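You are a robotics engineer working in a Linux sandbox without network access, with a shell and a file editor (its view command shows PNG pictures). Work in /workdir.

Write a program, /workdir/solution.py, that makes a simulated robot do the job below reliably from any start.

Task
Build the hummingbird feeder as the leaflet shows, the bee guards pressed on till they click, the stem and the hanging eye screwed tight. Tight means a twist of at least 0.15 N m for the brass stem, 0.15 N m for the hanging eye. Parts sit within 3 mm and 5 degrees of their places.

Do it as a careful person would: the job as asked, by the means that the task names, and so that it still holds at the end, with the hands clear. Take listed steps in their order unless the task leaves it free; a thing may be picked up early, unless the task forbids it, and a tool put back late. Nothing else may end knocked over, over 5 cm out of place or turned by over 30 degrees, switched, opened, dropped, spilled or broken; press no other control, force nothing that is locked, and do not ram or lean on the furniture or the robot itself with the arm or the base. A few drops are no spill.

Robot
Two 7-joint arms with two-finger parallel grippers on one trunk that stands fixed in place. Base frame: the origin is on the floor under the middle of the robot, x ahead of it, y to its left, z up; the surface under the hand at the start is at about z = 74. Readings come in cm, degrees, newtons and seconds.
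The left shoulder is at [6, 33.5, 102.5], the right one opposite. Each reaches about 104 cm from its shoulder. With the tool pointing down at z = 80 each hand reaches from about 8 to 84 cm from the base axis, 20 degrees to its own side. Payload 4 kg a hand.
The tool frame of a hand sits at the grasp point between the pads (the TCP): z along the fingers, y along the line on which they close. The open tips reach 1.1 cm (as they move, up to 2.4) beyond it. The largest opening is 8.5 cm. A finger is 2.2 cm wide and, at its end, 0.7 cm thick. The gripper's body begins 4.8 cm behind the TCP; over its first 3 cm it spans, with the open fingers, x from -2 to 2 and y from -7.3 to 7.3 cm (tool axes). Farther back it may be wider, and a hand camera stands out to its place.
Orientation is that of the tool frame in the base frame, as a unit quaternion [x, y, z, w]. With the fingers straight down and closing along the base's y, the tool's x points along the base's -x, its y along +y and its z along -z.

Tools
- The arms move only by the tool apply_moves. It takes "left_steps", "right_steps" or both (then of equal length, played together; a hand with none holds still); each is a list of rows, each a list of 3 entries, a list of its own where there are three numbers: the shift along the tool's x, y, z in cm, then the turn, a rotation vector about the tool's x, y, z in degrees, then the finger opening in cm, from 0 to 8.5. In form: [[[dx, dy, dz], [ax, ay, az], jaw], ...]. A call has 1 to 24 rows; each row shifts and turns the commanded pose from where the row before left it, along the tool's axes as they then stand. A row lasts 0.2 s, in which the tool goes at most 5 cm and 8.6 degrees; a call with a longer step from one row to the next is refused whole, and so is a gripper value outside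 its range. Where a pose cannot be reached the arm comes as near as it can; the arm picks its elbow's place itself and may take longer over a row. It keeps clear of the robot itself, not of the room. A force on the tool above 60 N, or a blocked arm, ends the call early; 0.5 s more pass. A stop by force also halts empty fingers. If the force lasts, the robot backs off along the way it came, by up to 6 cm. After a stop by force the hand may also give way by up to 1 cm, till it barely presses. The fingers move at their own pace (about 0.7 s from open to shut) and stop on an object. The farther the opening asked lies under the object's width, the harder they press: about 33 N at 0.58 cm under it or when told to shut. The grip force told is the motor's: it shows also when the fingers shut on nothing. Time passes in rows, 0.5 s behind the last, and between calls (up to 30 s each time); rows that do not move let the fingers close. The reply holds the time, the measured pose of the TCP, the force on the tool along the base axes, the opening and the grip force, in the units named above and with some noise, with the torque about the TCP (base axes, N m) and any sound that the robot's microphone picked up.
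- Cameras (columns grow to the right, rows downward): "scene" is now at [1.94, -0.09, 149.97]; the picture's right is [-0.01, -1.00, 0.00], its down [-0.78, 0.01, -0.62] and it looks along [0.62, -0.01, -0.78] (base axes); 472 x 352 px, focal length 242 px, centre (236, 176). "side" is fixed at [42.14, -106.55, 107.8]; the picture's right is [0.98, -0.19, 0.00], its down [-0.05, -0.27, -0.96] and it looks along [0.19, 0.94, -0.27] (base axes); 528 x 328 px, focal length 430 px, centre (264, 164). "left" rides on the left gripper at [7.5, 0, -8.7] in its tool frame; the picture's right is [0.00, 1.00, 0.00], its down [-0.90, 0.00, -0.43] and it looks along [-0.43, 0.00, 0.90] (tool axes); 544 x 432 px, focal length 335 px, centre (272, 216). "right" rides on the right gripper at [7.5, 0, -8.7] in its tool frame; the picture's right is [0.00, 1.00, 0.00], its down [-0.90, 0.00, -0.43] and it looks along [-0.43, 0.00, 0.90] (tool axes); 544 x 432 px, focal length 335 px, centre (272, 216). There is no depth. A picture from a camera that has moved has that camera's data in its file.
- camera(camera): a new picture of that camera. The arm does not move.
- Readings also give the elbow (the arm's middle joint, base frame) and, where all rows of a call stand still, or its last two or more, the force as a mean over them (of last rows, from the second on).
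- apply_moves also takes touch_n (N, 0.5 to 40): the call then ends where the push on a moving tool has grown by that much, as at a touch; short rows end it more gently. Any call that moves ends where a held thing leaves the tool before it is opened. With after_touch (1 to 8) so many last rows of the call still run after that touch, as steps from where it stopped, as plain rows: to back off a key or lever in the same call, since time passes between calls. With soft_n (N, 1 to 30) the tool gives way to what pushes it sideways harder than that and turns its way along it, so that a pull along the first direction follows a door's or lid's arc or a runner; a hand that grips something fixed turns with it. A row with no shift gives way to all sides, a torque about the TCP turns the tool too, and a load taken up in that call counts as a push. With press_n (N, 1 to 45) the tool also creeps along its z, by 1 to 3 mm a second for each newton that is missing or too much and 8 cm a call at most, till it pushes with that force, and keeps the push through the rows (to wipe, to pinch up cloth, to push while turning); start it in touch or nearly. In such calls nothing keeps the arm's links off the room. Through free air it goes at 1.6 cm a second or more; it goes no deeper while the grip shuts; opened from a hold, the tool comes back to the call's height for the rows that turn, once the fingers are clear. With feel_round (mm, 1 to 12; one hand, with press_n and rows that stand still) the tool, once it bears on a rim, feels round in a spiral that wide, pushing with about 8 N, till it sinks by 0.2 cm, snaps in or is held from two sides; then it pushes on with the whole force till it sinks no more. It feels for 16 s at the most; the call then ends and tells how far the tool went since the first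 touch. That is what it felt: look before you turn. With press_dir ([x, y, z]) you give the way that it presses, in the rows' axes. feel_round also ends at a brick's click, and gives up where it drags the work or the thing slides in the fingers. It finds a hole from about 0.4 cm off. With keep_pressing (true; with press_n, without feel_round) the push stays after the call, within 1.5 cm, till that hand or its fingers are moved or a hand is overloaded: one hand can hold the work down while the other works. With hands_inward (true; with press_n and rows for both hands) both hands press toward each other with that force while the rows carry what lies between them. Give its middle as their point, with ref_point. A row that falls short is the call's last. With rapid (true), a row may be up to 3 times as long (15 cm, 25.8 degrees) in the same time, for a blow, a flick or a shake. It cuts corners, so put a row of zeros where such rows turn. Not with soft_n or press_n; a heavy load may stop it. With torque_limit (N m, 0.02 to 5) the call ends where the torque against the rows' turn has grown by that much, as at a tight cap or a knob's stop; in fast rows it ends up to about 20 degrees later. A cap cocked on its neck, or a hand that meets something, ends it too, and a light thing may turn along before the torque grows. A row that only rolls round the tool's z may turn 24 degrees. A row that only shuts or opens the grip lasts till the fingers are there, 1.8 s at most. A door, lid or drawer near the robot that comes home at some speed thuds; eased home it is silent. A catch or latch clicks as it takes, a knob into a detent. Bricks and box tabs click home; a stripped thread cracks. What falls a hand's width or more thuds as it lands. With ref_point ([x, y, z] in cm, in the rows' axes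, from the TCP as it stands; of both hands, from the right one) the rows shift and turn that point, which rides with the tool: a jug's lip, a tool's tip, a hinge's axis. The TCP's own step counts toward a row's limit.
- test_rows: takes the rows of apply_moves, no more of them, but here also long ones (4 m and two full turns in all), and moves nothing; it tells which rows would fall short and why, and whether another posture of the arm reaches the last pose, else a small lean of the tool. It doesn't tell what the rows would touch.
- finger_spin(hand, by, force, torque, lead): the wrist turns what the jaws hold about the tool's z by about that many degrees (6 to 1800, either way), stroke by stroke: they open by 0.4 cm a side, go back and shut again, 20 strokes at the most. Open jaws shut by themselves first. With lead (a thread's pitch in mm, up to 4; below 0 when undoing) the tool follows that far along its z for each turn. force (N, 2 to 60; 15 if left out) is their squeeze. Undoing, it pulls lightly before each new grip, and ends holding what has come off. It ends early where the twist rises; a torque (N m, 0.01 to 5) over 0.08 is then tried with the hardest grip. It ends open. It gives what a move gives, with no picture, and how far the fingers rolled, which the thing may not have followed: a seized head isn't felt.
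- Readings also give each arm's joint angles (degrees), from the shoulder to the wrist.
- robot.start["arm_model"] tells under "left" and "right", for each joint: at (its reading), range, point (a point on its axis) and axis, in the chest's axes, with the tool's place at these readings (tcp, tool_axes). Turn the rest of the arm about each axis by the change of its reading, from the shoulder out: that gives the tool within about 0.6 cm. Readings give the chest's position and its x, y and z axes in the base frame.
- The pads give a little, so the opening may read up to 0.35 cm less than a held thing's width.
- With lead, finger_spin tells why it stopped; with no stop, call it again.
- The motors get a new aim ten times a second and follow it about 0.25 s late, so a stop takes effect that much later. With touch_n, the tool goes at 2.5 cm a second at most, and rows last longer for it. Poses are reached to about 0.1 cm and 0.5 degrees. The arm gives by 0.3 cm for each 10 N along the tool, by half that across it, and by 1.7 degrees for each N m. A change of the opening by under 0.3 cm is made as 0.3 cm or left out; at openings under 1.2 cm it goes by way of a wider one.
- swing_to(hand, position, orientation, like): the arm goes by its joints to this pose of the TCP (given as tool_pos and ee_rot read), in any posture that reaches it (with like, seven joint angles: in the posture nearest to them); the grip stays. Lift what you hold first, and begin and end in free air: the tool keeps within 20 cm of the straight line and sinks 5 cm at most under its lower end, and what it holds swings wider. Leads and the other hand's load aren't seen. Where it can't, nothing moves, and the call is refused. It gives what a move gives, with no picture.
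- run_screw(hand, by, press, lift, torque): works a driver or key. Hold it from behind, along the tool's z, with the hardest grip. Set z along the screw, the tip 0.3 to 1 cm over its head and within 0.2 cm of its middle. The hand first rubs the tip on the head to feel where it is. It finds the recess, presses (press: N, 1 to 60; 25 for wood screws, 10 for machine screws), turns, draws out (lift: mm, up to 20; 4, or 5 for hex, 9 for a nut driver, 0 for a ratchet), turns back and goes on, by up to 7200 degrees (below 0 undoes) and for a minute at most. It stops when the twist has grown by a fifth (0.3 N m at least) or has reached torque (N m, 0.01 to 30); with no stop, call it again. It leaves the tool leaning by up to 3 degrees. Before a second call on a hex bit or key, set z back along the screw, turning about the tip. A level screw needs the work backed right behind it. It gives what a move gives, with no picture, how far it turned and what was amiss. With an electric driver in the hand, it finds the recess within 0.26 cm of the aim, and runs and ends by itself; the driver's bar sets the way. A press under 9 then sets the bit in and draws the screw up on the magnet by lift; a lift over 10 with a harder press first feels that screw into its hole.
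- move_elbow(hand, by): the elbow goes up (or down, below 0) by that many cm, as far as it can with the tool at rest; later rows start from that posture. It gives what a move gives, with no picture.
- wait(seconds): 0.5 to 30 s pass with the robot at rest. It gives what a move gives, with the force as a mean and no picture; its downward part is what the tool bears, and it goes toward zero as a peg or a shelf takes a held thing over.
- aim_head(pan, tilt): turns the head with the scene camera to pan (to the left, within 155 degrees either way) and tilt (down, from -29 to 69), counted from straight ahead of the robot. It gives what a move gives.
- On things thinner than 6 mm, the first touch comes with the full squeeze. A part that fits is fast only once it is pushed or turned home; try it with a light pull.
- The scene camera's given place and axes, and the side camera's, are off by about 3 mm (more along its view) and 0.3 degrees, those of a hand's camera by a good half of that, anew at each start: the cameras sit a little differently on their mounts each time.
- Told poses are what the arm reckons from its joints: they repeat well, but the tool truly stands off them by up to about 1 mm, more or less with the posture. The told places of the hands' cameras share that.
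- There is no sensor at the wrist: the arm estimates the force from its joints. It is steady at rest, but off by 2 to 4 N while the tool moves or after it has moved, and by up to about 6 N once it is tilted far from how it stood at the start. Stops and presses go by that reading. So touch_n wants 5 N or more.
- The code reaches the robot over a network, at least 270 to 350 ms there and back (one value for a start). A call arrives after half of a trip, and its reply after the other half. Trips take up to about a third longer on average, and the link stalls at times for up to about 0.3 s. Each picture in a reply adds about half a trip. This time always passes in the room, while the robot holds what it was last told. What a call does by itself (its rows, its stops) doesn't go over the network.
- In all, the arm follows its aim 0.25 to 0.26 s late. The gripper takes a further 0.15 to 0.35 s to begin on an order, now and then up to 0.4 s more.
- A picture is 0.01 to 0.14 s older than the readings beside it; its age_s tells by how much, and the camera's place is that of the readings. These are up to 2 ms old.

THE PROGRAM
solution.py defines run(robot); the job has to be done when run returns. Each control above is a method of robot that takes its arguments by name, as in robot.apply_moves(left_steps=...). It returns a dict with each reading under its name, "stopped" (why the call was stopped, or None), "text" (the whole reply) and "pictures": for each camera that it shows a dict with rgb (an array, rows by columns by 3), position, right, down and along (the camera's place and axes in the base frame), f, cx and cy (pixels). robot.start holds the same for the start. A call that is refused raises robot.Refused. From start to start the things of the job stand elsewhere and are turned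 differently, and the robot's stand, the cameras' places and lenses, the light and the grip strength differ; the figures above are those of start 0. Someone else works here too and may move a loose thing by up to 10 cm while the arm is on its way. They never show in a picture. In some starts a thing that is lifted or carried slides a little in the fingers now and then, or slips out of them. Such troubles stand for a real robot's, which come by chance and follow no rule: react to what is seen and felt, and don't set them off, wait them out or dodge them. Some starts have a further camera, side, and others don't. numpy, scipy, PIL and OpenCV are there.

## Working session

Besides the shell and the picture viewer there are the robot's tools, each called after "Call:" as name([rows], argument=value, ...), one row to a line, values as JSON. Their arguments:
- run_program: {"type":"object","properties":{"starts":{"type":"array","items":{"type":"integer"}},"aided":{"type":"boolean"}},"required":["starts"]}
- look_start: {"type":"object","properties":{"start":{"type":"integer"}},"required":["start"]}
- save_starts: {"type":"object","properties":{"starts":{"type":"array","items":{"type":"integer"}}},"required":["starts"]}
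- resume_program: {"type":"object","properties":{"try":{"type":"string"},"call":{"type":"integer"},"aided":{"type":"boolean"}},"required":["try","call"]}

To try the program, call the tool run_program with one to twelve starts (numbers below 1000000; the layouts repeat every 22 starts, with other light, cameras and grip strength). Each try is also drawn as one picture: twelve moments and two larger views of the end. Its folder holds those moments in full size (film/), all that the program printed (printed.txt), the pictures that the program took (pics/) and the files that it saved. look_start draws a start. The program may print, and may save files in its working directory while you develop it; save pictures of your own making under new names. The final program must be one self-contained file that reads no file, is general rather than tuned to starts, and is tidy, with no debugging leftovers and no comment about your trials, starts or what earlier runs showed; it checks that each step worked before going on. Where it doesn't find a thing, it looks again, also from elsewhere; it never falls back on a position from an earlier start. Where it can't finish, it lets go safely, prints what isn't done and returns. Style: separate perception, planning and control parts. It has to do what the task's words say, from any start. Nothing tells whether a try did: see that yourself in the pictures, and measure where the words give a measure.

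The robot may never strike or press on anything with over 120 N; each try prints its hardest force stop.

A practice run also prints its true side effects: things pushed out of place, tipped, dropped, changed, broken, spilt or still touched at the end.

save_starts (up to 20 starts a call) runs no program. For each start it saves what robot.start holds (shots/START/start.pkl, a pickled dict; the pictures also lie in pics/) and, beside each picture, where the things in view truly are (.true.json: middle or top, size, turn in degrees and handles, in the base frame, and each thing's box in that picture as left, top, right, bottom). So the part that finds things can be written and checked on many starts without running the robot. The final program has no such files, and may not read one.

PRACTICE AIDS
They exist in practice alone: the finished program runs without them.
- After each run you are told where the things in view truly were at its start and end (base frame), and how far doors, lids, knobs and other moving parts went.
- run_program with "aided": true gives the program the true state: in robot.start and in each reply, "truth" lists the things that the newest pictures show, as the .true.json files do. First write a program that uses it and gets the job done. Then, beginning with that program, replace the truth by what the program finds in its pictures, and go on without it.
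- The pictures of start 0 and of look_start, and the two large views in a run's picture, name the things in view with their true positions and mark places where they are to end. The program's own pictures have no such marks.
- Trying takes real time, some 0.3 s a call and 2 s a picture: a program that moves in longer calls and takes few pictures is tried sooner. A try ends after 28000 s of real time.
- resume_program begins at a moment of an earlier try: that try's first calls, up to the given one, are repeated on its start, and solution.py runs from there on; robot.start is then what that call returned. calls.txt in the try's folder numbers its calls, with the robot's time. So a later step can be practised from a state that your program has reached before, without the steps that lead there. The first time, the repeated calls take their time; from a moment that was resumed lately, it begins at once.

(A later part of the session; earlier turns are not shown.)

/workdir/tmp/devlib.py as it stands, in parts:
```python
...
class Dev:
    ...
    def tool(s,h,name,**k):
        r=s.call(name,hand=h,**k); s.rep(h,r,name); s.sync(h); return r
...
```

View /workdir/tmp/m.png

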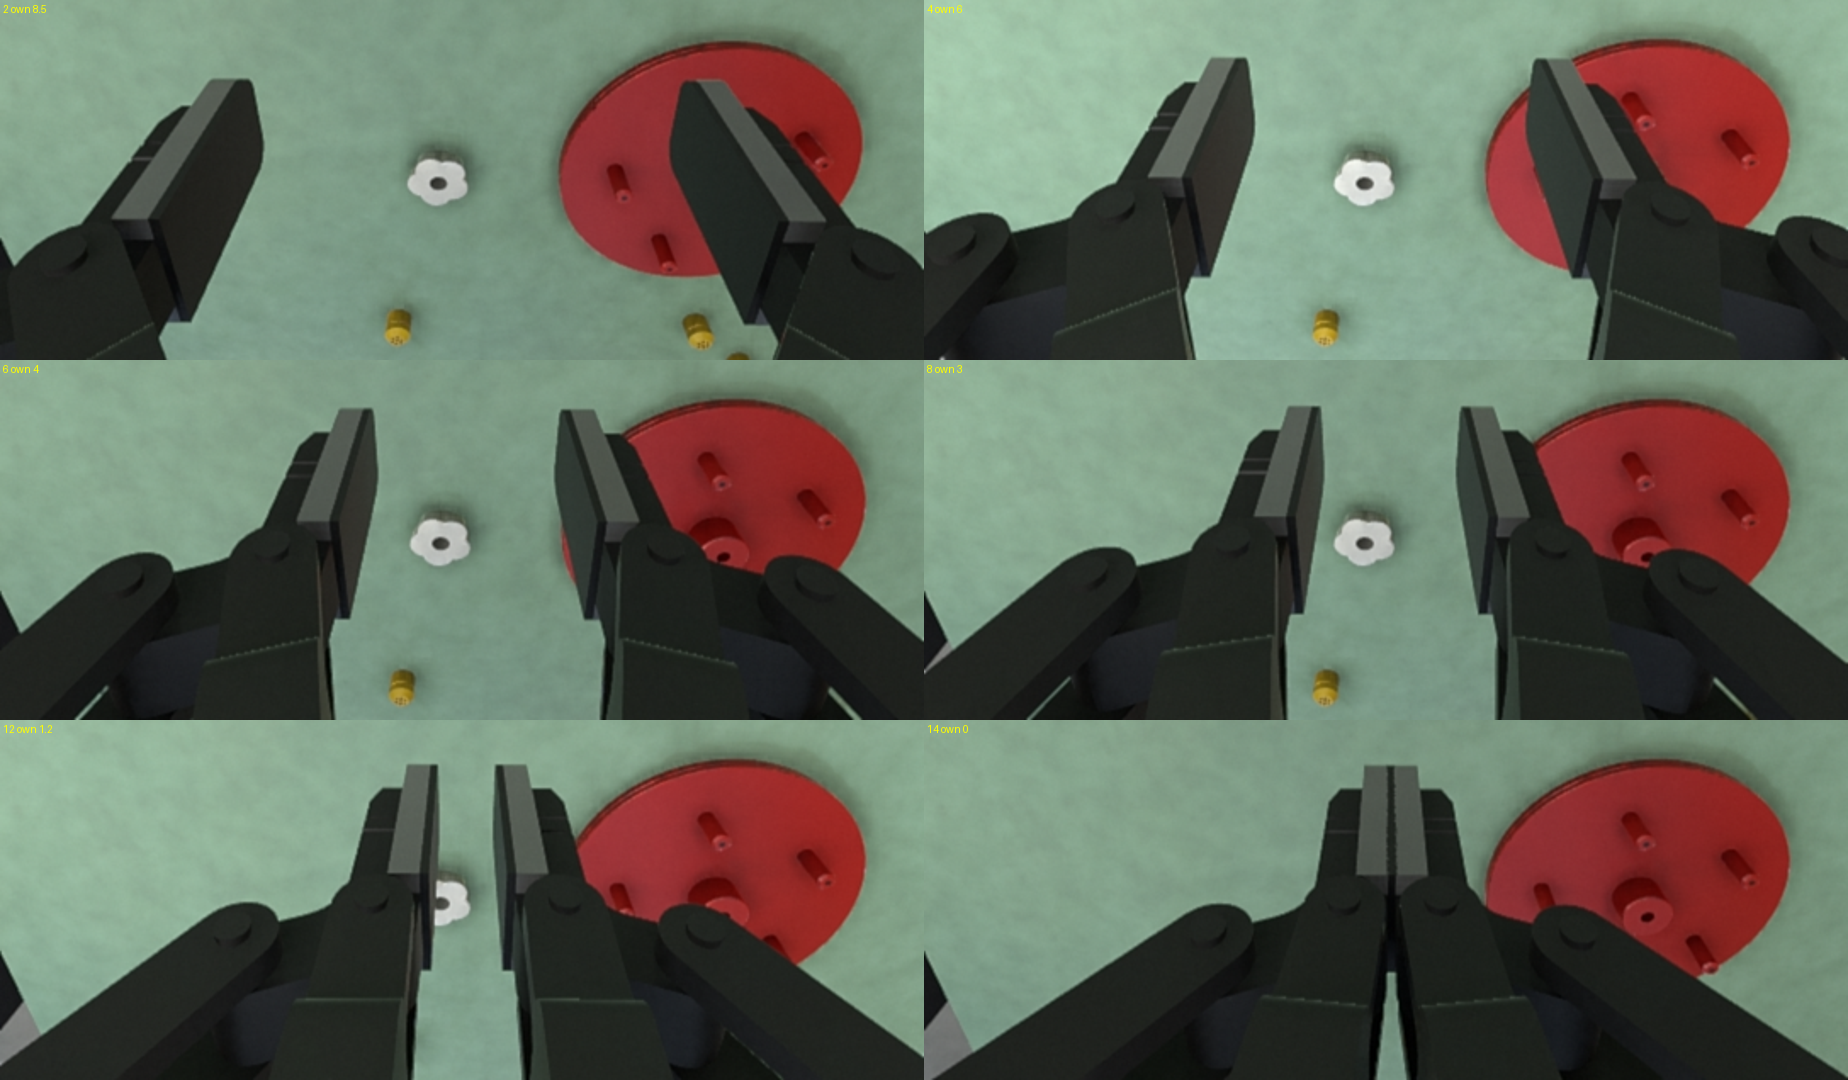

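View /workdir/tmp/m2.png

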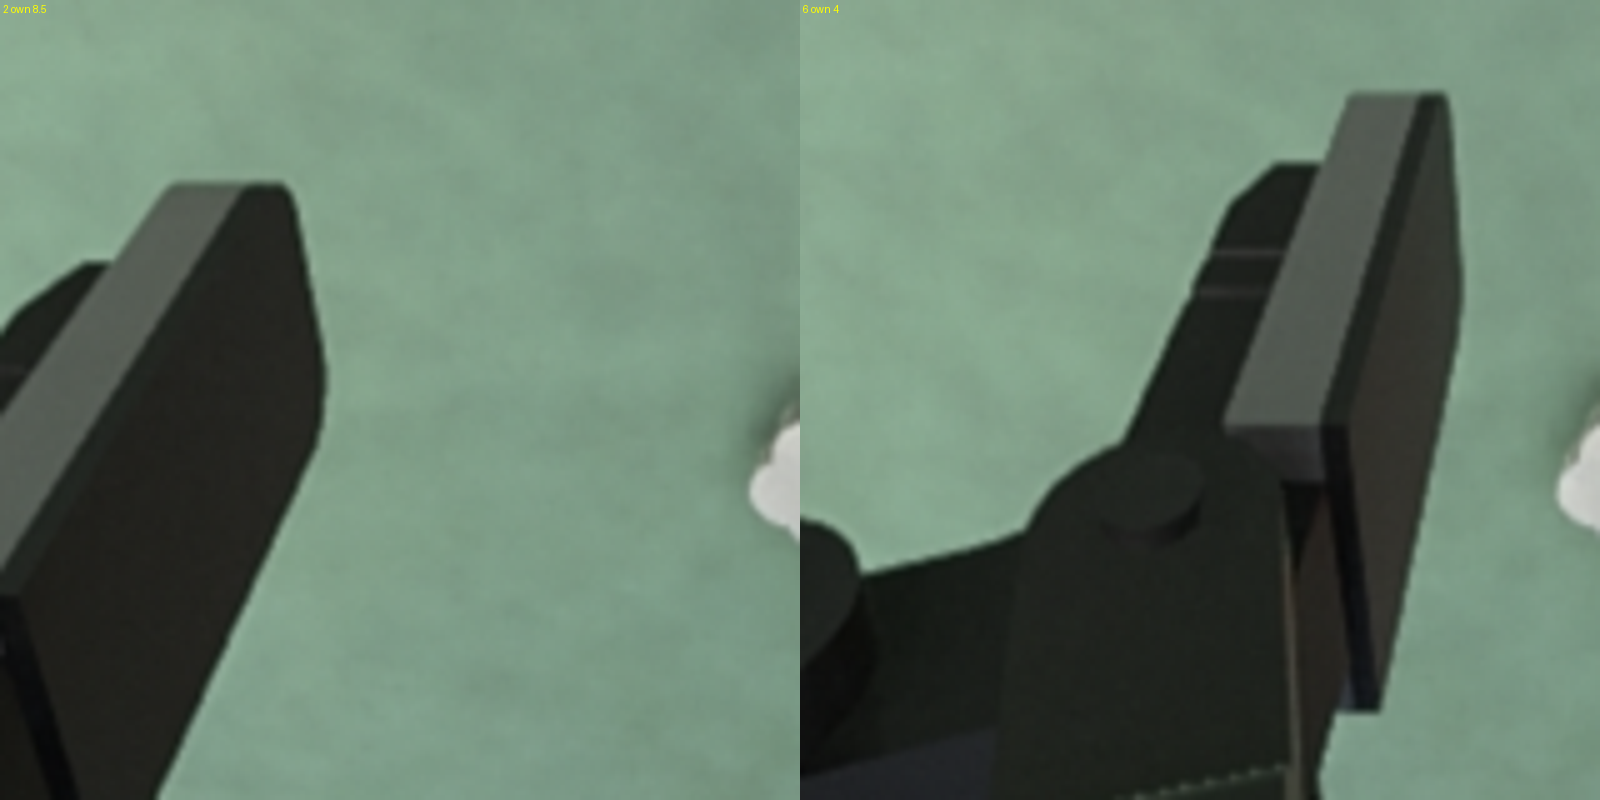

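View /workdir/tmp/m3.png

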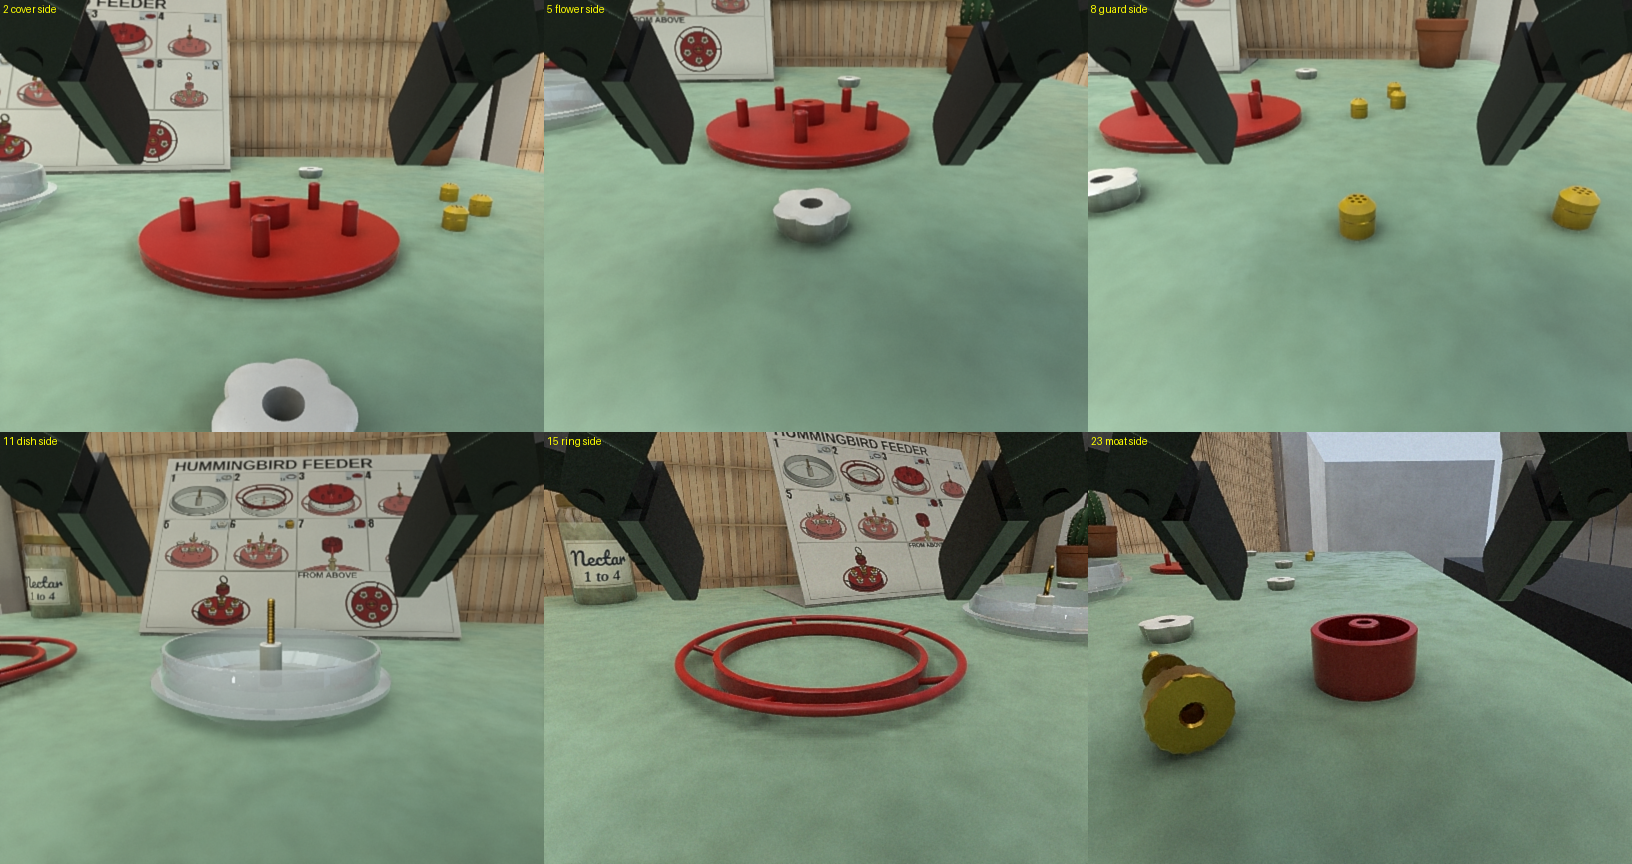

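```bash
mkdir -p /workdir/src; cd /workdir; cat > src/a_base.py <<'E'
"""Builds the hummingbird feeder of the leaflet with two arms and their hand cameras.

The file has four parts: models of the parts and the gripper, perception, planning and
control.  Lengths are in cm, angles in degrees, and poses are 4 x 4 matrices in the base frame.
"""
import itertools
from dataclasses import dataclass

import cv2
import numpy as np
from scipy import ndimage
from scipy.optimize import least_squares
from scipy.spatial.transform import Rotation

# ======================================================================================
# Models
# ======================================================================================

TABLE = 74.0
X, Y, Z = np.eye(3)


def unit(v):
    return v / np.linalg.norm(v)


def wrap(angle, period=360):
    return (angle + period / 2) % period - period / 2


def heading(angle):
    return np.array([np.cos(np.radians(angle)), np.sin(np.radians(angle)), 0])


def azimuth(v):
    return np.degrees(np.arctan2(v[1], v[0]))


def gap(a, b):
    """Distance as seen from above."""
    return np.linalg.norm(np.asarray(a)[..., :2] - np.asarray(b)[..., :2], axis=-1)


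def shift(v):
    pose = np.eye(4)
    pose[:3, 3] = v
    return pose


def turn(axis, angle, pivot=(0, 0, 0)):
    pose = np.eye(4)
    pose[:3, :3] = cv2.Rodrigues(np.radians(angle) * np.asarray(axis, float))[0]
    pose[:3, 3] = pivot - pose[:3, :3] @ pivot
    return pose


def rotation_vector(pose):
    return Rotation.from_matrix(pose[:3, :3]).as_rotvec(degrees=True)


def inverse(pose):
    return np.linalg.inv(pose)


def carry(pose, points):
    return np.asarray(points) @ pose[:3, :3].T + pose[:3, 3]


def place_of(pose):
    return pose[:3, 3]


def tilt_of(pose):
    return np.degrees(np.arccos(np.clip(pose[2, 2], -1, 1)))


def upright(place, height, spin=0):
    return shift([place[0], place[1], height]) @ turn(Z, spin)


def at_height(pose, height):
    return shift(Z * (height - pose[2, 3])) @ pose


# A shape is a list of convex pieces, each given by its corner points.  A part's frame has its
# origin in the middle of its foot and z along its axis.

def circle(radius, z, centre=(0, 0, 0), count=None):
    angles = np.linspace(0, 2 * np.pi, count or int(12 + 7 * radius), endpoint=False)
    return np.c_[radius * np.cos(angles), radius * np.sin(angles), np.full(len(angles), z)] + centre


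def lathe(*profile, centre=(0, 0, 0)):
    """A convex solid of revolution through these (radius, height) pairs."""
    return np.vstack([circle(radius, z, centre) for radius, z in profile])


def drum(radius, bottom, top, centre=(0, 0, 0)):
    return lathe((radius, bottom), (radius, top), centre=centre)


def hoop(radius, section, count):
    """A ring about z with this cross-section, given as (outward, upward) pairs."""
    cuts = [np.array([(radius + out) * heading(angle) + up * Z for out, up in section])
            for angle in np.linspace(0, 360, count + 1)]
    return [np.vstack(pair) for pair in zip(cuts, cuts[1:])]


def round_section(radius, z):
    return circle(radius, 0, (0, z, 0), 12)[:, :2]


def box(x, y, z):
    return np.array(list(itertools.product(x, y, z)), float)


def fivefold(piece):
    return [carry(turn(Z, 72 * k), piece) for k in range(5)]


PORT_RADIUS, PORT_TOP, PLATE_TOP, BOSS_TOP = 5.1, 2.9, 0.9, 2.5
PERCH_RADIUS, PERCH_HEIGHT = 10.3, 1.35
DISH_BODY = [lathe((7.0, 0), (8.1, 1.3), (8.1, 1.5)), drum(7.4, 1.5, 3.3)]
ROD = [drum(0.25, 3.3, 6.4)]
PERCH = hoop(PERCH_RADIUS, round_section(0.32, PERCH_HEIGHT), 60)
THREAD = [drum(0.25, 5.8, 9.4)]
SHAPES = {
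    "dish": DISH_BODY + ROD,
    "ring": PERCH + hoop(7.75, [(-0.25, 0), (0.25, 0), (0.25, 1.25), (-0.25, 1.25)], 48)
    + fivefold(np.vstack([box([7.9], [-0.2, 0.2], [0.8, 1.2]), box([10.2], [-0.2, 0.2], [1.15, 1.55])])),
    "cover": [drum(7.95, 0, PLATE_TOP), drum(1.3, PLATE_TOP, BOSS_TOP)]
    + fivefold(drum(0.42, PLATE_TOP, PORT_TOP, (PORT_RADIUS, 0, 0))),
    "stem": [drum(1.3, 0, 1.4), drum(0.4, 1.4, 5.4), drum(0.9, 5.4, 5.8)] + THREAD,
    "flower": fivefold(np.vstack([lathe((0.6, 0), (0.7, 1.2), centre=(0.85, 0, 0)), [[0, 0, 0], [0, 0, 1.2]]])),
    "guard": [lathe((0.8, 0), (0.8, 1.25), (0.55, 1.6))],
    "moat": [drum(2.45, 0, 2.8)],
    "eye": [lathe((1.1, 0), (1.1, 1.3), (0.8, 1.7))]
    + [carry(shift(3.35 * Z) @ turn(Y, 90), piece) for piece in hoop(1.63, round_section(0.22, 0), 24)],
}


def finger_end(width):
    """How far the fingertips reach beyond the TCP at this opening."""
    return np.sqrt(5.75 ** 2 - (width / 2 - 0.55) ** 2) - 3.3


def finger_boxes(width):
    """Pads, their backs and the links of both fingers, as (x, y, z) ranges in the tool frame."""
    side, end = width / 2, finger_end(width)
    one = [((-1.1, 1.1), (side, side + 0.75), (end - 3.75, end)),
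           ((-0.75, 0.75), (side + 0.75, side + 1.4), (end - 3.75, end - 0.65)),
           ((-2.0, 2.0), (side + 0.3, side + 2.0), (-5.5, end - 3.8)),
           ((-1.4, 1.4), (side + 0.3, side + 3.9), (-6.0, end - 3.9)),
           ((-2.0, 2.0), (0, max(5.2, side + 3.1)), (-8.0, -4.8))]
    return [(x, sorted(sign * np.array(y)), z) for x, y, z in one for sign in (1, -1)]
E
cat > tmp/data.py <<'E'
import pickle,json,glob,numpy as np
def start_shots():
    for s in range(24):
        st=pickle.load(open(f'/workdir/shots/{s}/start.pkl','rb'))
        for h in('left','right'):
            T=json.load(open(glob.glob(f'/workdir/shots/{s}/pics/*_{h}.true.json')[0]))['things']
            yield dict(tag=f's{s}{h[0]}',cam=h,pic=st['pictures'][h],state=st,truth=T)
def run_shots(r): return pickle.load(open(f'/workdir/runs/{r:03d}_start0/shots.pkl','rb'))
NAMES={'nectar dish':'dish','perch ring':'ring','feeder cover':'cover','flower':'flower','bee guard':'guard','ant moat':'moat','brass stem':'stem','hanging eye':'eye'}
E
python3 - <<'E'
import sys; sys.path.insert(0,'tmp')
from data import *
import cv2
S=list(start_shots())
print(S[0]['truth'])
tiles=[]
for s in [S[i] for i in (0,7,11,16,27,35)]+[run_shots(14)[2],run_shots(14)[4],run_shots(15)[3],run_shots(17)[6],run_shots(7)[5],run_shots(6)[6]]:
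    im=s['pic']['rgb'].astype(np.float32); L=np.log(cv2.GaussianBlur(im,(0,0),0.6)+10)
    a=L[...,0]-L[...,1]; b=L[...,2]-L[...,1]
    g=-(a+b)/2
    t=(g>0.1)&(abs(a-b)<0.25)
    print(s['tag'],np.median(im[t],0),np.percentile(a[t],[1,50,99]).round(2),np.percentile(b[t],[1,50,99]).round(2))
    v=np.dstack([a*400+128,b*400+128,g*600+60]).clip(0,255).astype(np.uint8); tiles.append(v)
cv2.imwrite('tmp/m.png',np.vstack([np.hstack(tiles[i:i+4]) for i in(0,4,8)])[...,::-1])
E
```

```text
[{'name': 'nectar dish', 'centre': [68.1, -3.5, 77.2], 'size': [16.2, 16.2, 6.4], 'yaw': 57.0, 'tilt': 0, 'foot_top_z': [74.0, 80.4], 'box': [34, 208, 175, 317]}, {'name': 'perch ring', 'centre': [65.4, 23.5, 74.8], 'size': [21.2, 21.2, 1.7], 'yaw': -76.0, 'tilt': 0, 'foot_top_z': [74.0, 75.7], 'box': [243, 166, 420, 319]}, {'name': 'feeder cover', 'centre': [63.2, -29.7, 75.4], 'size': [15.9, 15.9, 2.9], 'yaw': -166.0, 'tilt': 0, 'foot_top_z': [74.0, 76.9]}, {'name': 'flower', 'centre': [47.5, 9.9, 74.6], 'size': [3.0, 2.9, 1.2], 'yaw': 104.0, 'tilt': 0, 'foot_top_z': [74.0, 75.2], 'box': [188, 72, 221, 108]}, {'name': 'flower', 'centre': [86.9, -34.9, 74.6], 'size': [3.0, 2.9, 1.2], 'yaw': 130.0, 'tilt': 0, 'foot_top_z': [74.0, 75.2]}, {'name': 'flower', 'centre': [63.2, -57.0, 74.6], 'size': [3.0, 2.9, 1.2], 'yaw': 154.0, 'tilt': 0, 'foot_top_z': [74.0, 75.2]}, {'name': 'flower', 'centre': [44.2, -8.5, 74.6], 'size': [3.0, 2.9, 1.2], 'yaw': 125.0, 'tilt': 0, 'foot_top_z': [74.0, 75.2], 'box': [0, 33, 22, 70]}, {'name': 'flower', 'centre': [48.7, -30.1, 74.6], 'size': [3.0, 2.9, 1.2], 'yaw': -152.0, 'tilt': 0, 'foot_top_z': [74.0, 75.2]}, {'name': 'ant moat', 'centre': [34.6, 16.3, 75.4], 'size': [4.9, 4.9, 2.8], 'yaw': 140.0, 'tilt': 0, 'foot_top_z': [74.0, 76.8]}, {'name': 'bee guard',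 'centre': [73.7, -46.7, 74.8], 'size': [1.6, 1.6, 1.6], 'yaw': 88.0, 'tilt': 0, 'foot_top_z': [74.0, 75.6]}, {'name': 'bee guard', 'centre': [46.8, -52.6, 74.8], 'size': [1.6, 1.6, 1.6], 'yaw': 72.0, 'tilt': 0, 'foot_top_z': [74.0, 75.6]}, {'name': 'bee guard', 'centre': [68.8, -46.7, 74.8], 'size': [1.6, 1.6, 1.6], 'yaw': 77.0, 'tilt': 0, 'foot_top_z': [74.0, 75.6]}, {'name': 'bee guard', 'centre': [65.1, -42.8, 74.8], 'size': [1.6, 1.6, 1.6], 'yaw': -21.0, 'tilt': 0, 'foot_top_z': [74.0, 75.6]}, {'name': 'bee guard', 'centre': [46.0, -42.7, 74.8], 'size': [1.6, 1.6, 1.6], 'yaw': 141.0, 'tilt': 0, 'foot_top_z': [74.0, 75.6]}, {'name': 'brass stem', 'centre': [42.9, 18.3, 75.0], 'size': [2.6, 2.6, 9.4], 'yaw': -52.0, 'tilt': 95, 'foot_top_z': [73.2, 76.7], 'box': [252, 0, 345, 71]}, {'name': 'hanging eye', 'centre': [43.8, 37.4, 74.8], 'size': [3.9, 2.2, 5.3], 'yaw': -132.0, 'tilt': 103, 'foot_top_z': [73.1, 76.5], 'box': [468, 19, 523, 78]}]
s0l [137. 163. 137.] [-0.19 -0.16 -0.08] [-0.21 -0.16 -0.12]
s3r [135. 159. 139.] [-0.19 -0.16 -0.1 ] [-0.17 -0.13 -0.08]
s5r [105. 126. 105.] [-0.21 -0.16 -0.07] [-0.21 -0.17 -0.13]
s8l [150. 170. 137.] [-0.15 -0.12 -0.05] [-0.24 -0.2  -0.17]
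s13r [133. 151. 124.] [-0.14 -0.11 -0.07] [-0.25 -0.19 -0.16]
s17r [177. 201. 165.] [-0.13 -0.11 -0.08] [-0.23 -0.19 -0.16]
held [132. 162. 140.] [-0.23 -0.19 -0.14] [-0.17 -0.14 -0.06]
over [143. 171. 146.] [-0.2  -0.17 -0.1 ] [-0.18 -0.15 -0.07]
over [138. 164. 140.] [-0.2  -0.17 -0.1 ] [-0.18 -0.15 -0.07]
over [132. 158. 136.] [-0.2  -0.16 -0.07] [-0.19 -0.15 -0.12]
stem top held [141. 168. 142.] [-0.18 -0.16 -0.07] [-0.2  -0.16 -0.12]
ring over [125. 147. 124.] [-0.19 -0.15 -0.07] [-0.2  -0.16 -0.1 ]
```

View /workdir/tmp/m.png

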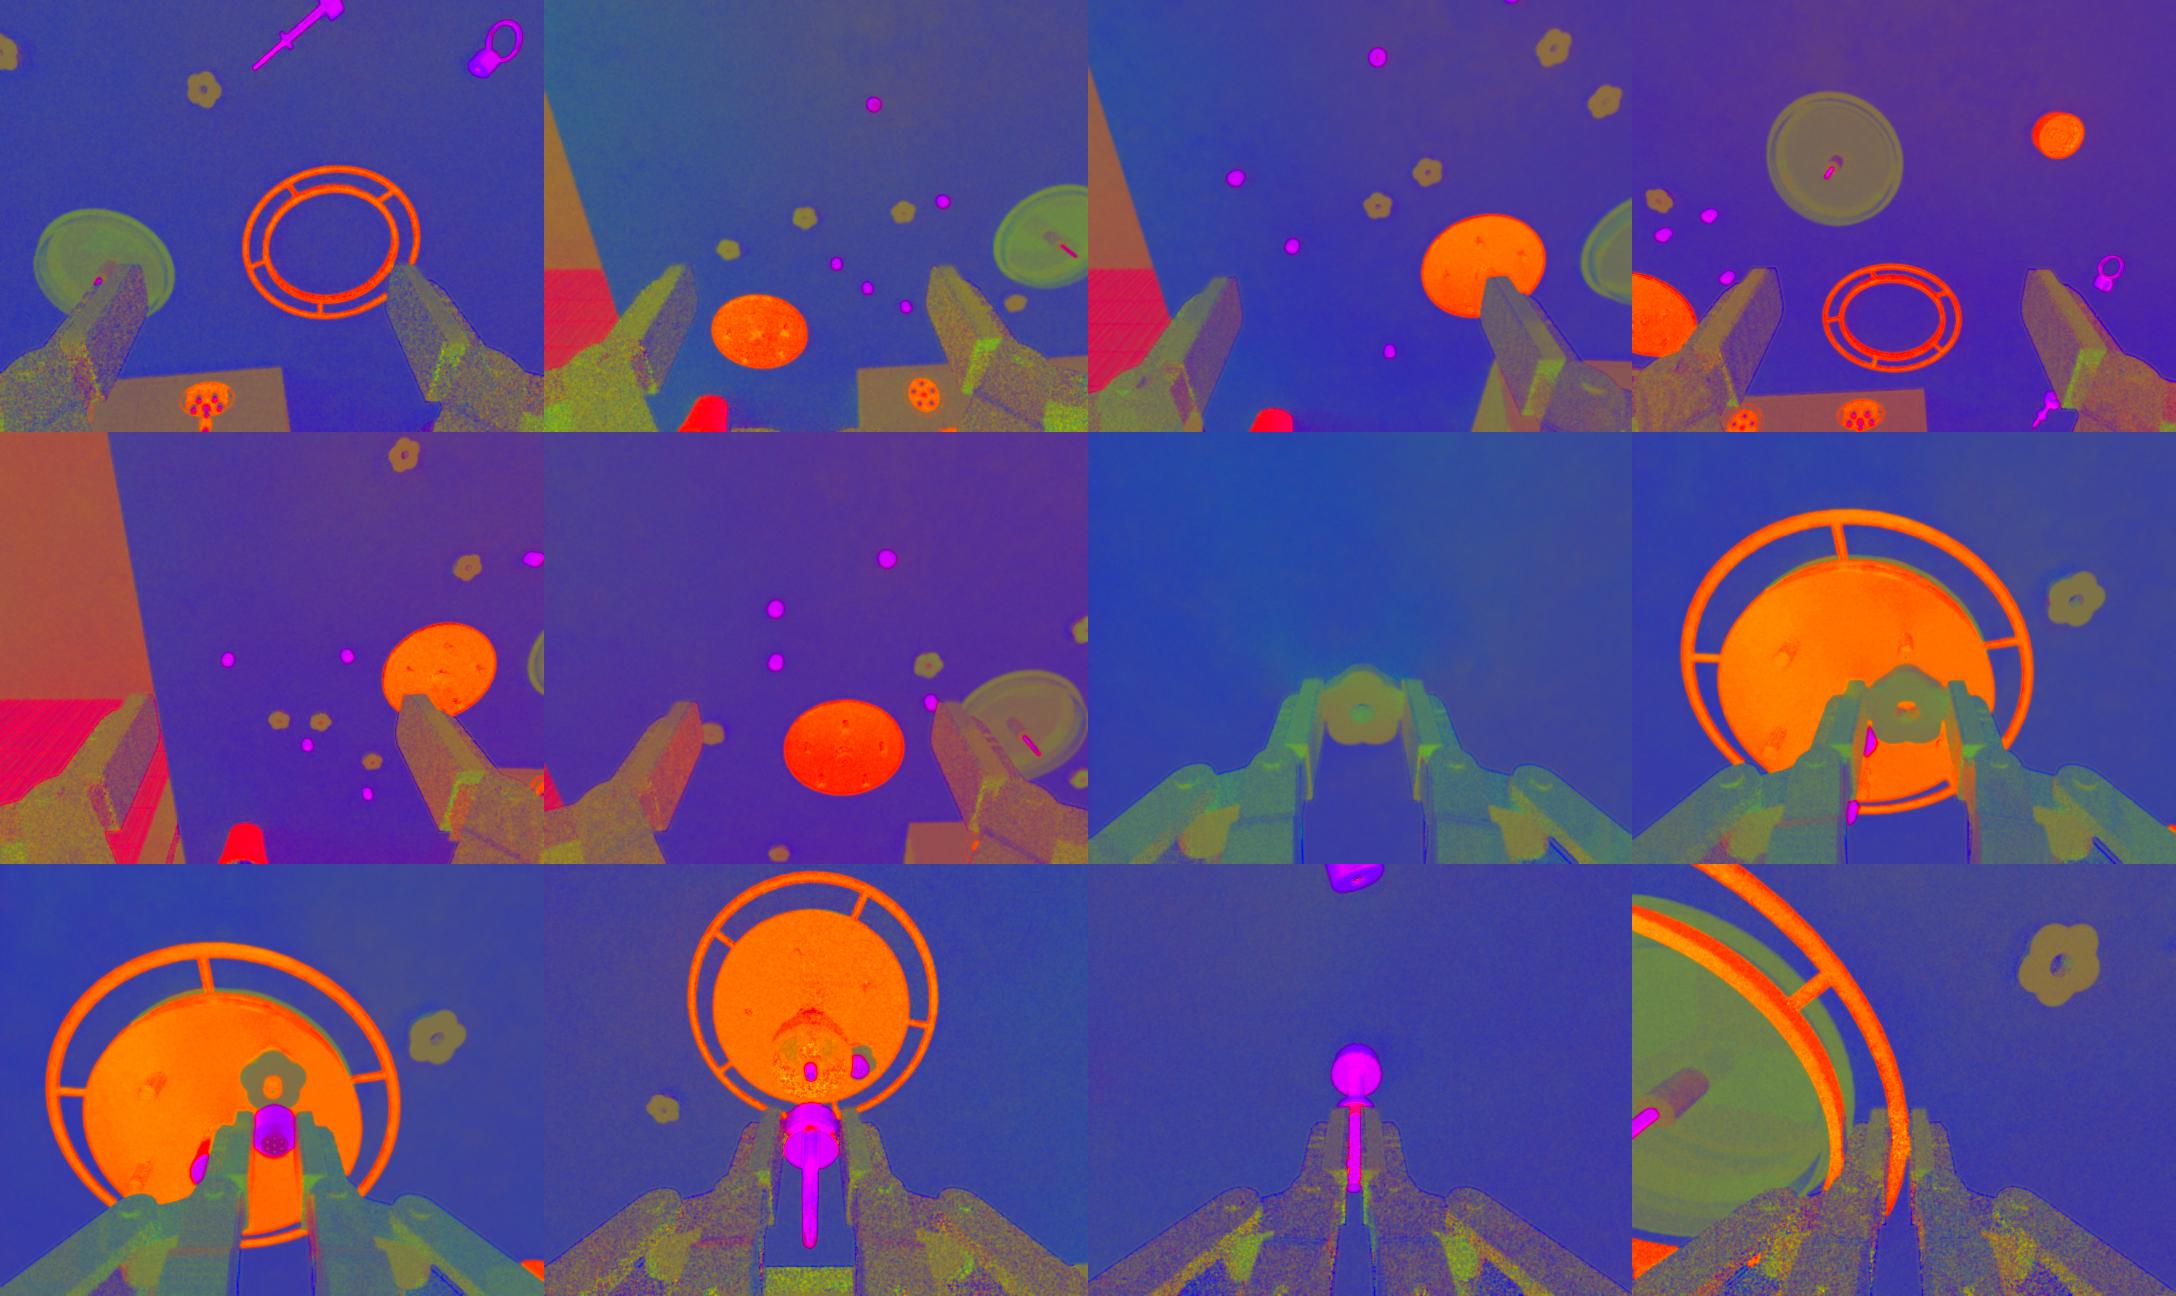

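```bash
cd /workdir; cat > src/b_perception.py <<'E'


# ======================================================================================
# Perception
# ======================================================================================

COLOUR = {"dish": "pale", "ring": "red", "cover": "red", "moat": "red",
          "flower": "white", "guard": "gold", "stem": "gold", "eye": "gold"}
COUNT = {kind: 5 if kind in ("flower", "guard") else 1 for kind in COLOUR}
SPAN = {"dish": (11, 24), "ring": (13, 28), "cover": (11, 22), "moat": (4, 8),
        "flower": (2.2, 5), "guard": (1.1, 3.2), "stem": (2.4, 16), "eye": (2.4, 10)}
SIDEWAYS_TILT = {"stem": 95.4, "eye": 103, "guard": 90, "moat": 90, "flower": 90}


def grow(mask, pixels):
    kernel = cv2.getStructuringElement(cv2.MORPH_ELLIPSE, (2 * pixels + 1,) * 2)
    return cv2.dilate(mask.astype(np.uint8), kernel) > 0


def sample(image, pixels, order=1):
    return ndimage.map_coordinates(image, [pixels[..., 1], pixels[..., 0]], order=order, mode="nearest")


def chroma(rgb):
    """Logarithms of red and of blue over green."""
    log = np.log(rgb + 10)
    return log[..., 0] - log[..., 1], log[..., 2] - log[..., 1]


def table_colour(picture):
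    rgb = picture["rgb"].astype(np.float32)
    red, blue = chroma(rgb)
    return np.median(rgb[(red + blue < -0.15) & (abs(red - blue) < 0.25) & (rgb[..., 1] > 50)], axis=0)


class View:
    """A picture from a hand's camera, sorted by colour, with the camera's corrected place."""

    def __init__(self, picture, tool, width, table, mount_error=(0, 0, 0)):
        self.tool = tool
        self.axes = np.array([picture["right"], picture["down"], picture["along"]], float)
        self.eye = np.array(picture["position"], float) + tool[:3, :3] @ mount_error
        self.focal = picture["f"]
        self.centre = np.array([picture["cx"], picture["cy"]]) - 0.5
        self.rgb = cv2.GaussianBlur(picture["rgb"].astype(np.float32), (0, 0), 0.6)
        self.size = self.rgb.shape[:2]
        red, blue = chroma(self.rgb)
        table_red, table_blue = chroma(table)
        light = self.rgb.max(axis=2) / table.max()
        gold = (blue < table_blue - 0.25) & (red < -1.2 * blue)
        ruddy = (red > 0.3) & ~gold
        green = (red + blue < 0.55 * (table_red + table_blue)) & ~gold & (light > 0.2)
        white = ~(gold | ruddy | green) & (light > 0.3)
        self.masks = {"gold": gold, "red": ruddy, "white": white, "pale": white | gold,
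                      "table": green, "dark": light < 0.55}
        self.hidden = grow(self.draw([box(*b) for b in finger_boxes(width)], tool), 2)

    def project(self, points):
        local = (np.asarray(points) - self.eye) @ self.axes.T
        return self.centre + self.focal * local[..., :2] / np.maximum(local[..., 2:], 0.5)

    def on_level(self, pixels, height):
        offsets = (np.asarray(pixels, float) - self.centre) / self.focal
        rays = offsets @ self.axes[:2] + self.axes[2]
        return self.eye + rays * (height - self.eye[2]) / np.minimum(rays[..., 2:], -0.02)

    def clear(self, pixels, hidden=None):
        """Which of these pixels lie in the picture and are not covered."""
        inside = ((pixels > 1) & (pixels < np.array(self.size[::-1]) - 2)).all(axis=-1)
        return inside & ~sample(self.hidden if hidden is None else hidden, pixels, 0)

    def hulls(self, shape, pose):
        """For each piece of a shape, the corners on its outline: in the part's frame and as pixels."""
        points = np.vstack(shape)
        pixels = self.project(carry(pose, points)).astype(np.float32)
        ends = np.cumsum([0] + [len(piece) for piece in shape])
        for first, last in zip(ends, ends[1:]):
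            order = first + cv2.convexHull(pixels[first:last], returnPoints=False)[:, 0]
            yield points[order], pixels[order]

    def draw(self, shape, pose):
        image = np.zeros(self.size, np.uint8)
        for _, pixels in self.hulls(shape, pose):
            cv2.fillConvexPoly(image, np.round(pixels * 16).astype(np.int32), 1, shift=4)
        return image > 0

    def outline(self, shape, pose):
        """Points of a shape, in its own frame, that make up its silhouette here."""
        starts, ends, lengths = [], [], []
        for corners, pixels in self.hulls(shape, pose):
            starts.append(corners)
            ends.append(np.roll(corners, -1, axis=0))
            lengths.append(np.linalg.norm(np.roll(pixels, -1, axis=0) - pixels, axis=1))
        starts, ends = np.vstack(starts), np.vstack(ends)
        walked = np.r_[0, np.cumsum(np.minimum(np.concatenate(lengths), 300))]
        edge, share = np.divmod(np.interp(np.arange(0.01, walked[-1], 1.5), walked, np.arange(len(walked))), 1)
        edge = edge.astype(int)
        points = starts[edge] + share[:, None] * (ends[edge] - starts[edge])
        inner = ~grow(~self.draw(shape, pose), 1)
        return points[~sample(inner, self.project(carry(pose, points)), 0)]

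    def share_seen(self, shape, pose):
        return self.clear(self.project(carry(pose, np.vstack(shape)))).mean()

    def overlap(self, shape, pose, mask):
        drawn = self.draw(shape, pose) & ~self.hidden
        return (drawn & mask).sum() / max(1, (drawn | mask & ~self.hidden).sum())

    def fit(self, shape, pose, mask, shifts=(X, Y), turns=(), hidden=None, reach=4.0, pivot=(0, 0, 0)):
        """Moves a shape along and about the given axes till its silhouette lies on the mask's edge.

        Returns the pose and the share of the silhouette that has found an edge.
        """
        hidden = self.hidden if hidden is None else self.hidden | hidden
        inside = mask.astype(np.uint8)
        distance = (cv2.distanceTransform(1 - inside, cv2.DIST_L2, 3)
                    - cv2.distanceTransform(inside, cv2.DIST_L2, 3) + inside - 0.5).clip(-200, 200)
        shifts = np.reshape(shifts, (-1, 3))

        def moved(amounts):
            result = pose
            for axis, amount in zip(turns, amounts[len(shifts):]):
                result = turn(axis, 15 * amount, carry(pose, pivot)) @ result
            return shift(amounts[:len(shifts)] @ shifts) @ result

        def misses(amounts):
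            return sample(distance, self.project(carry(moved(amounts), points))).astype(float)

        still = np.zeros(len(shifts) + len(turns))
        for scale in (reach, max(1.5, reach / 3), 0.8):
            points = self.outline(shape, pose)
            points = points[self.clear(self.project(carry(pose, points)), hidden)]
            if len(points) < 8:
                return pose, 0.0

            def slopes(amounts):
                steps = 0.02 * np.eye(len(amounts))
                return np.array([misses(amounts + step) - misses(amounts - step) for step in steps]).T / 0.04

            best = least_squares(misses, still, slopes, loss="cauchy", f_scale=scale, max_nfev=15, ftol=1e-3)
            pose = moved(best.x)
        return pose, np.mean(abs(best.fun) < 1.6)


def mount_error(view, width):
    """How far the camera sits off its told place, judged by the fingertips (tool axes)."""
    fingers = [box(*b) for b in finger_boxes(width)[:2]]
    tips = view.project(carry(view.tool, [1.1, 0, finger_end(width)]))
    view.hidden = np.indices(view.size)[0] > tips[1] + 35
    backs = grow(view.draw([box(*b) for b in finger_boxes(width)[2:4]], view.tool), 1)
    pose, quality = view.fit(fingers, view.tool, view.masks["dark"], (X, Y, Z), reach=8)
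    return -place_of(inverse(view.tool) @ pose), quality
E
cat > tmp/t_cal.py <<'E'
import sys; sys.path.insert(0,'tmp')
from data import *
exec(open('src/a_base.py').read()+open('src/b_perception.py').read())
np.set_printoptions(suppress=True,precision=3,linewidth=200)
def toolpose(st,h):
    T=np.eye(4); T[:3,:3]=Rotation.from_quat(st[h+'_ee_rot']).as_matrix(); T[:3,3]=st[h+'_tool_pos']; return T
def mkview(s,err=(0,0,0),table=None):
    h=s['cam']; return View(s['pic'],toolpose(s['state'],h),s['state'][h+'_width'],table_colour(s['pic']) if table is None else table,err)
if __name__=='__main__':
  import time
  E=[]
  for s in start_shots():
    v=mkview(s); t=time.time(); e,q=mount_error(v,s['state'][s['cam']+'_width']); E.append(e); print(s['tag'],e,round(q,2),end=' | ')
  print('\n',np.mean(E,0),np.std(E,0),time.time()-t)
  tiles=[]
  for s in run_shots(5):
    if 'own' in s['tag']:
        w=s['state']['right_width']; v=mkview(s); e,q=mount_error(v,w); print(w,e,q)
        if w>8: e0=e
        v=mkview(s,e0); im=s['pic']['rgb'].copy(); im[v.hidden&~grow(~v.hidden,1)]//=1; im[v.hidden&grow(~v.hidden,1)]=(255,255,0); tiles.append(im[220:])
  cv2.imwrite('tmp/m.png',cv2.resize(np.vstack([np.hstack(tiles[i:i+2]) for i in(0,2,5)])[...,::-1],None,fx=1.6,fy=1.6))
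E
python3 tmp/t_cal.py
```

```text
s0l [0.033 0.189 0.237] 0.85 | s0r [ 0.626 -0.132  0.443] 0.71 | s1l [ 0.118 -0.134  0.308] 0.74 | s1r [0.308 0.14  0.143] 0.68 | s2l [0.236 0.105 0.269] 0.84 | s2r [ 0.415 -0.007  0.179] 0.71 | s3l [ 0.255 -0.037 -0.039] 0.8 | s3r [ 0.231  0.148 -0.205] 0.74 | s4l [ 0.001 -0.117  0.084] 0.78 | s4r [ 0.546  0.067 -0.366] 0.73 | s5l [0.331 0.022 0.314] 0.9 | s5r [ 0.47  -0.008  0.398] 0.78 | s6l [0.328 0.05  0.06 ] 0.85 | s6r [ 0.173 -0.055  0.206] 0.86 | s7l [ 0.117 -0.054  0.175] 0.79 | s7r [ 0.255 -0.119 -0.262] 0.76 | s8l [0.02  0.117 0.382] 0.85 | s8r [0.013 0.169 0.067] 0.8 | s9l [ 0.282 -0.13   0.183] 0.87 | s9r [ 0.12  -0.133  0.041] 0.76 | s10l [ 0.248  0.074 -0.012] 0.77 | s10r [ 0.317  0.156 -0.345] 0.65 | s11l [ 0.338  0.084 -0.311] 0.74 | s11r [0.172 0.07  0.107] 0.77 | s12l [0.341 0.057 0.024] 0.84 | s12r [ 0.317  0.083 -0.087] 0.93 | s13l [0.263 0.018 0.244] 0.88 | s13r [ 0.513 -0.319  0.093] 0.78 | s14l [ 0.36   0.05  -0.204] 0.82 | s14r [ 0.053 -0.004  0.239] 0.82 | s15l [0.287 0.281 0.056] 0.86 | s15r [ 0.269 -0.106  0.272] 0.86 | s16l [ 0.257 -0.044  0.175] 0.79 | s16r [ 0.158 -0.093  0.235] 0.84 | s17l [0.422 0.06  0.13 ] 0.71 | s17r [ 0.373 -0.028 -0.201] 0.64 | s18l [ 0.448 -0.046 -0.352] 0.8 | s18r [0.247 0.03  0.4  ] 0.64 | s19l [ 0.21  -0.017  0.077] 0.81 | s19r [0.345 0.006 0.154] 0.71 | s20l [-0.042  0.065  0.334] 0.69 | s20r [ 0.184 -0.092  0.053] 0.71 | s21l [ 0.231  0.043 -0.354] 0.76 | s21r [ 0.222 -0.006 -0.242] 0.69 | s22l [ 0.168 -0.011  0.22 ] 0.83 | s22r [0.048 0.172 0.092] 0.69 | s23l [ 0.006 -0.054  0.047] 0.74 | s23r [ 0.509 -0.045 -0.308] 0.64 | 
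 [0.253 0.01  0.066] [0.153 0.107 0.225] 0.010702133178710938
8.51 [-0.087 -0.219  0.446] 0.71900826446281
6.04 [-0.028 -0.2    0.386] 0.6810344827586207
4.03 [ 0.001 -0.21   0.432] 0.7009345794392523
3.04 [ 0.062 -0.215  0.387] 0.75
2.05 [ 0.184 -0.227  0.4  ] 0.7319587628865979
1.25 [ 1.408 -0.403 -1.984] 0.5092592592592593
0.0 [  8.094   0.073 -13.102] 0.896551724137931
```

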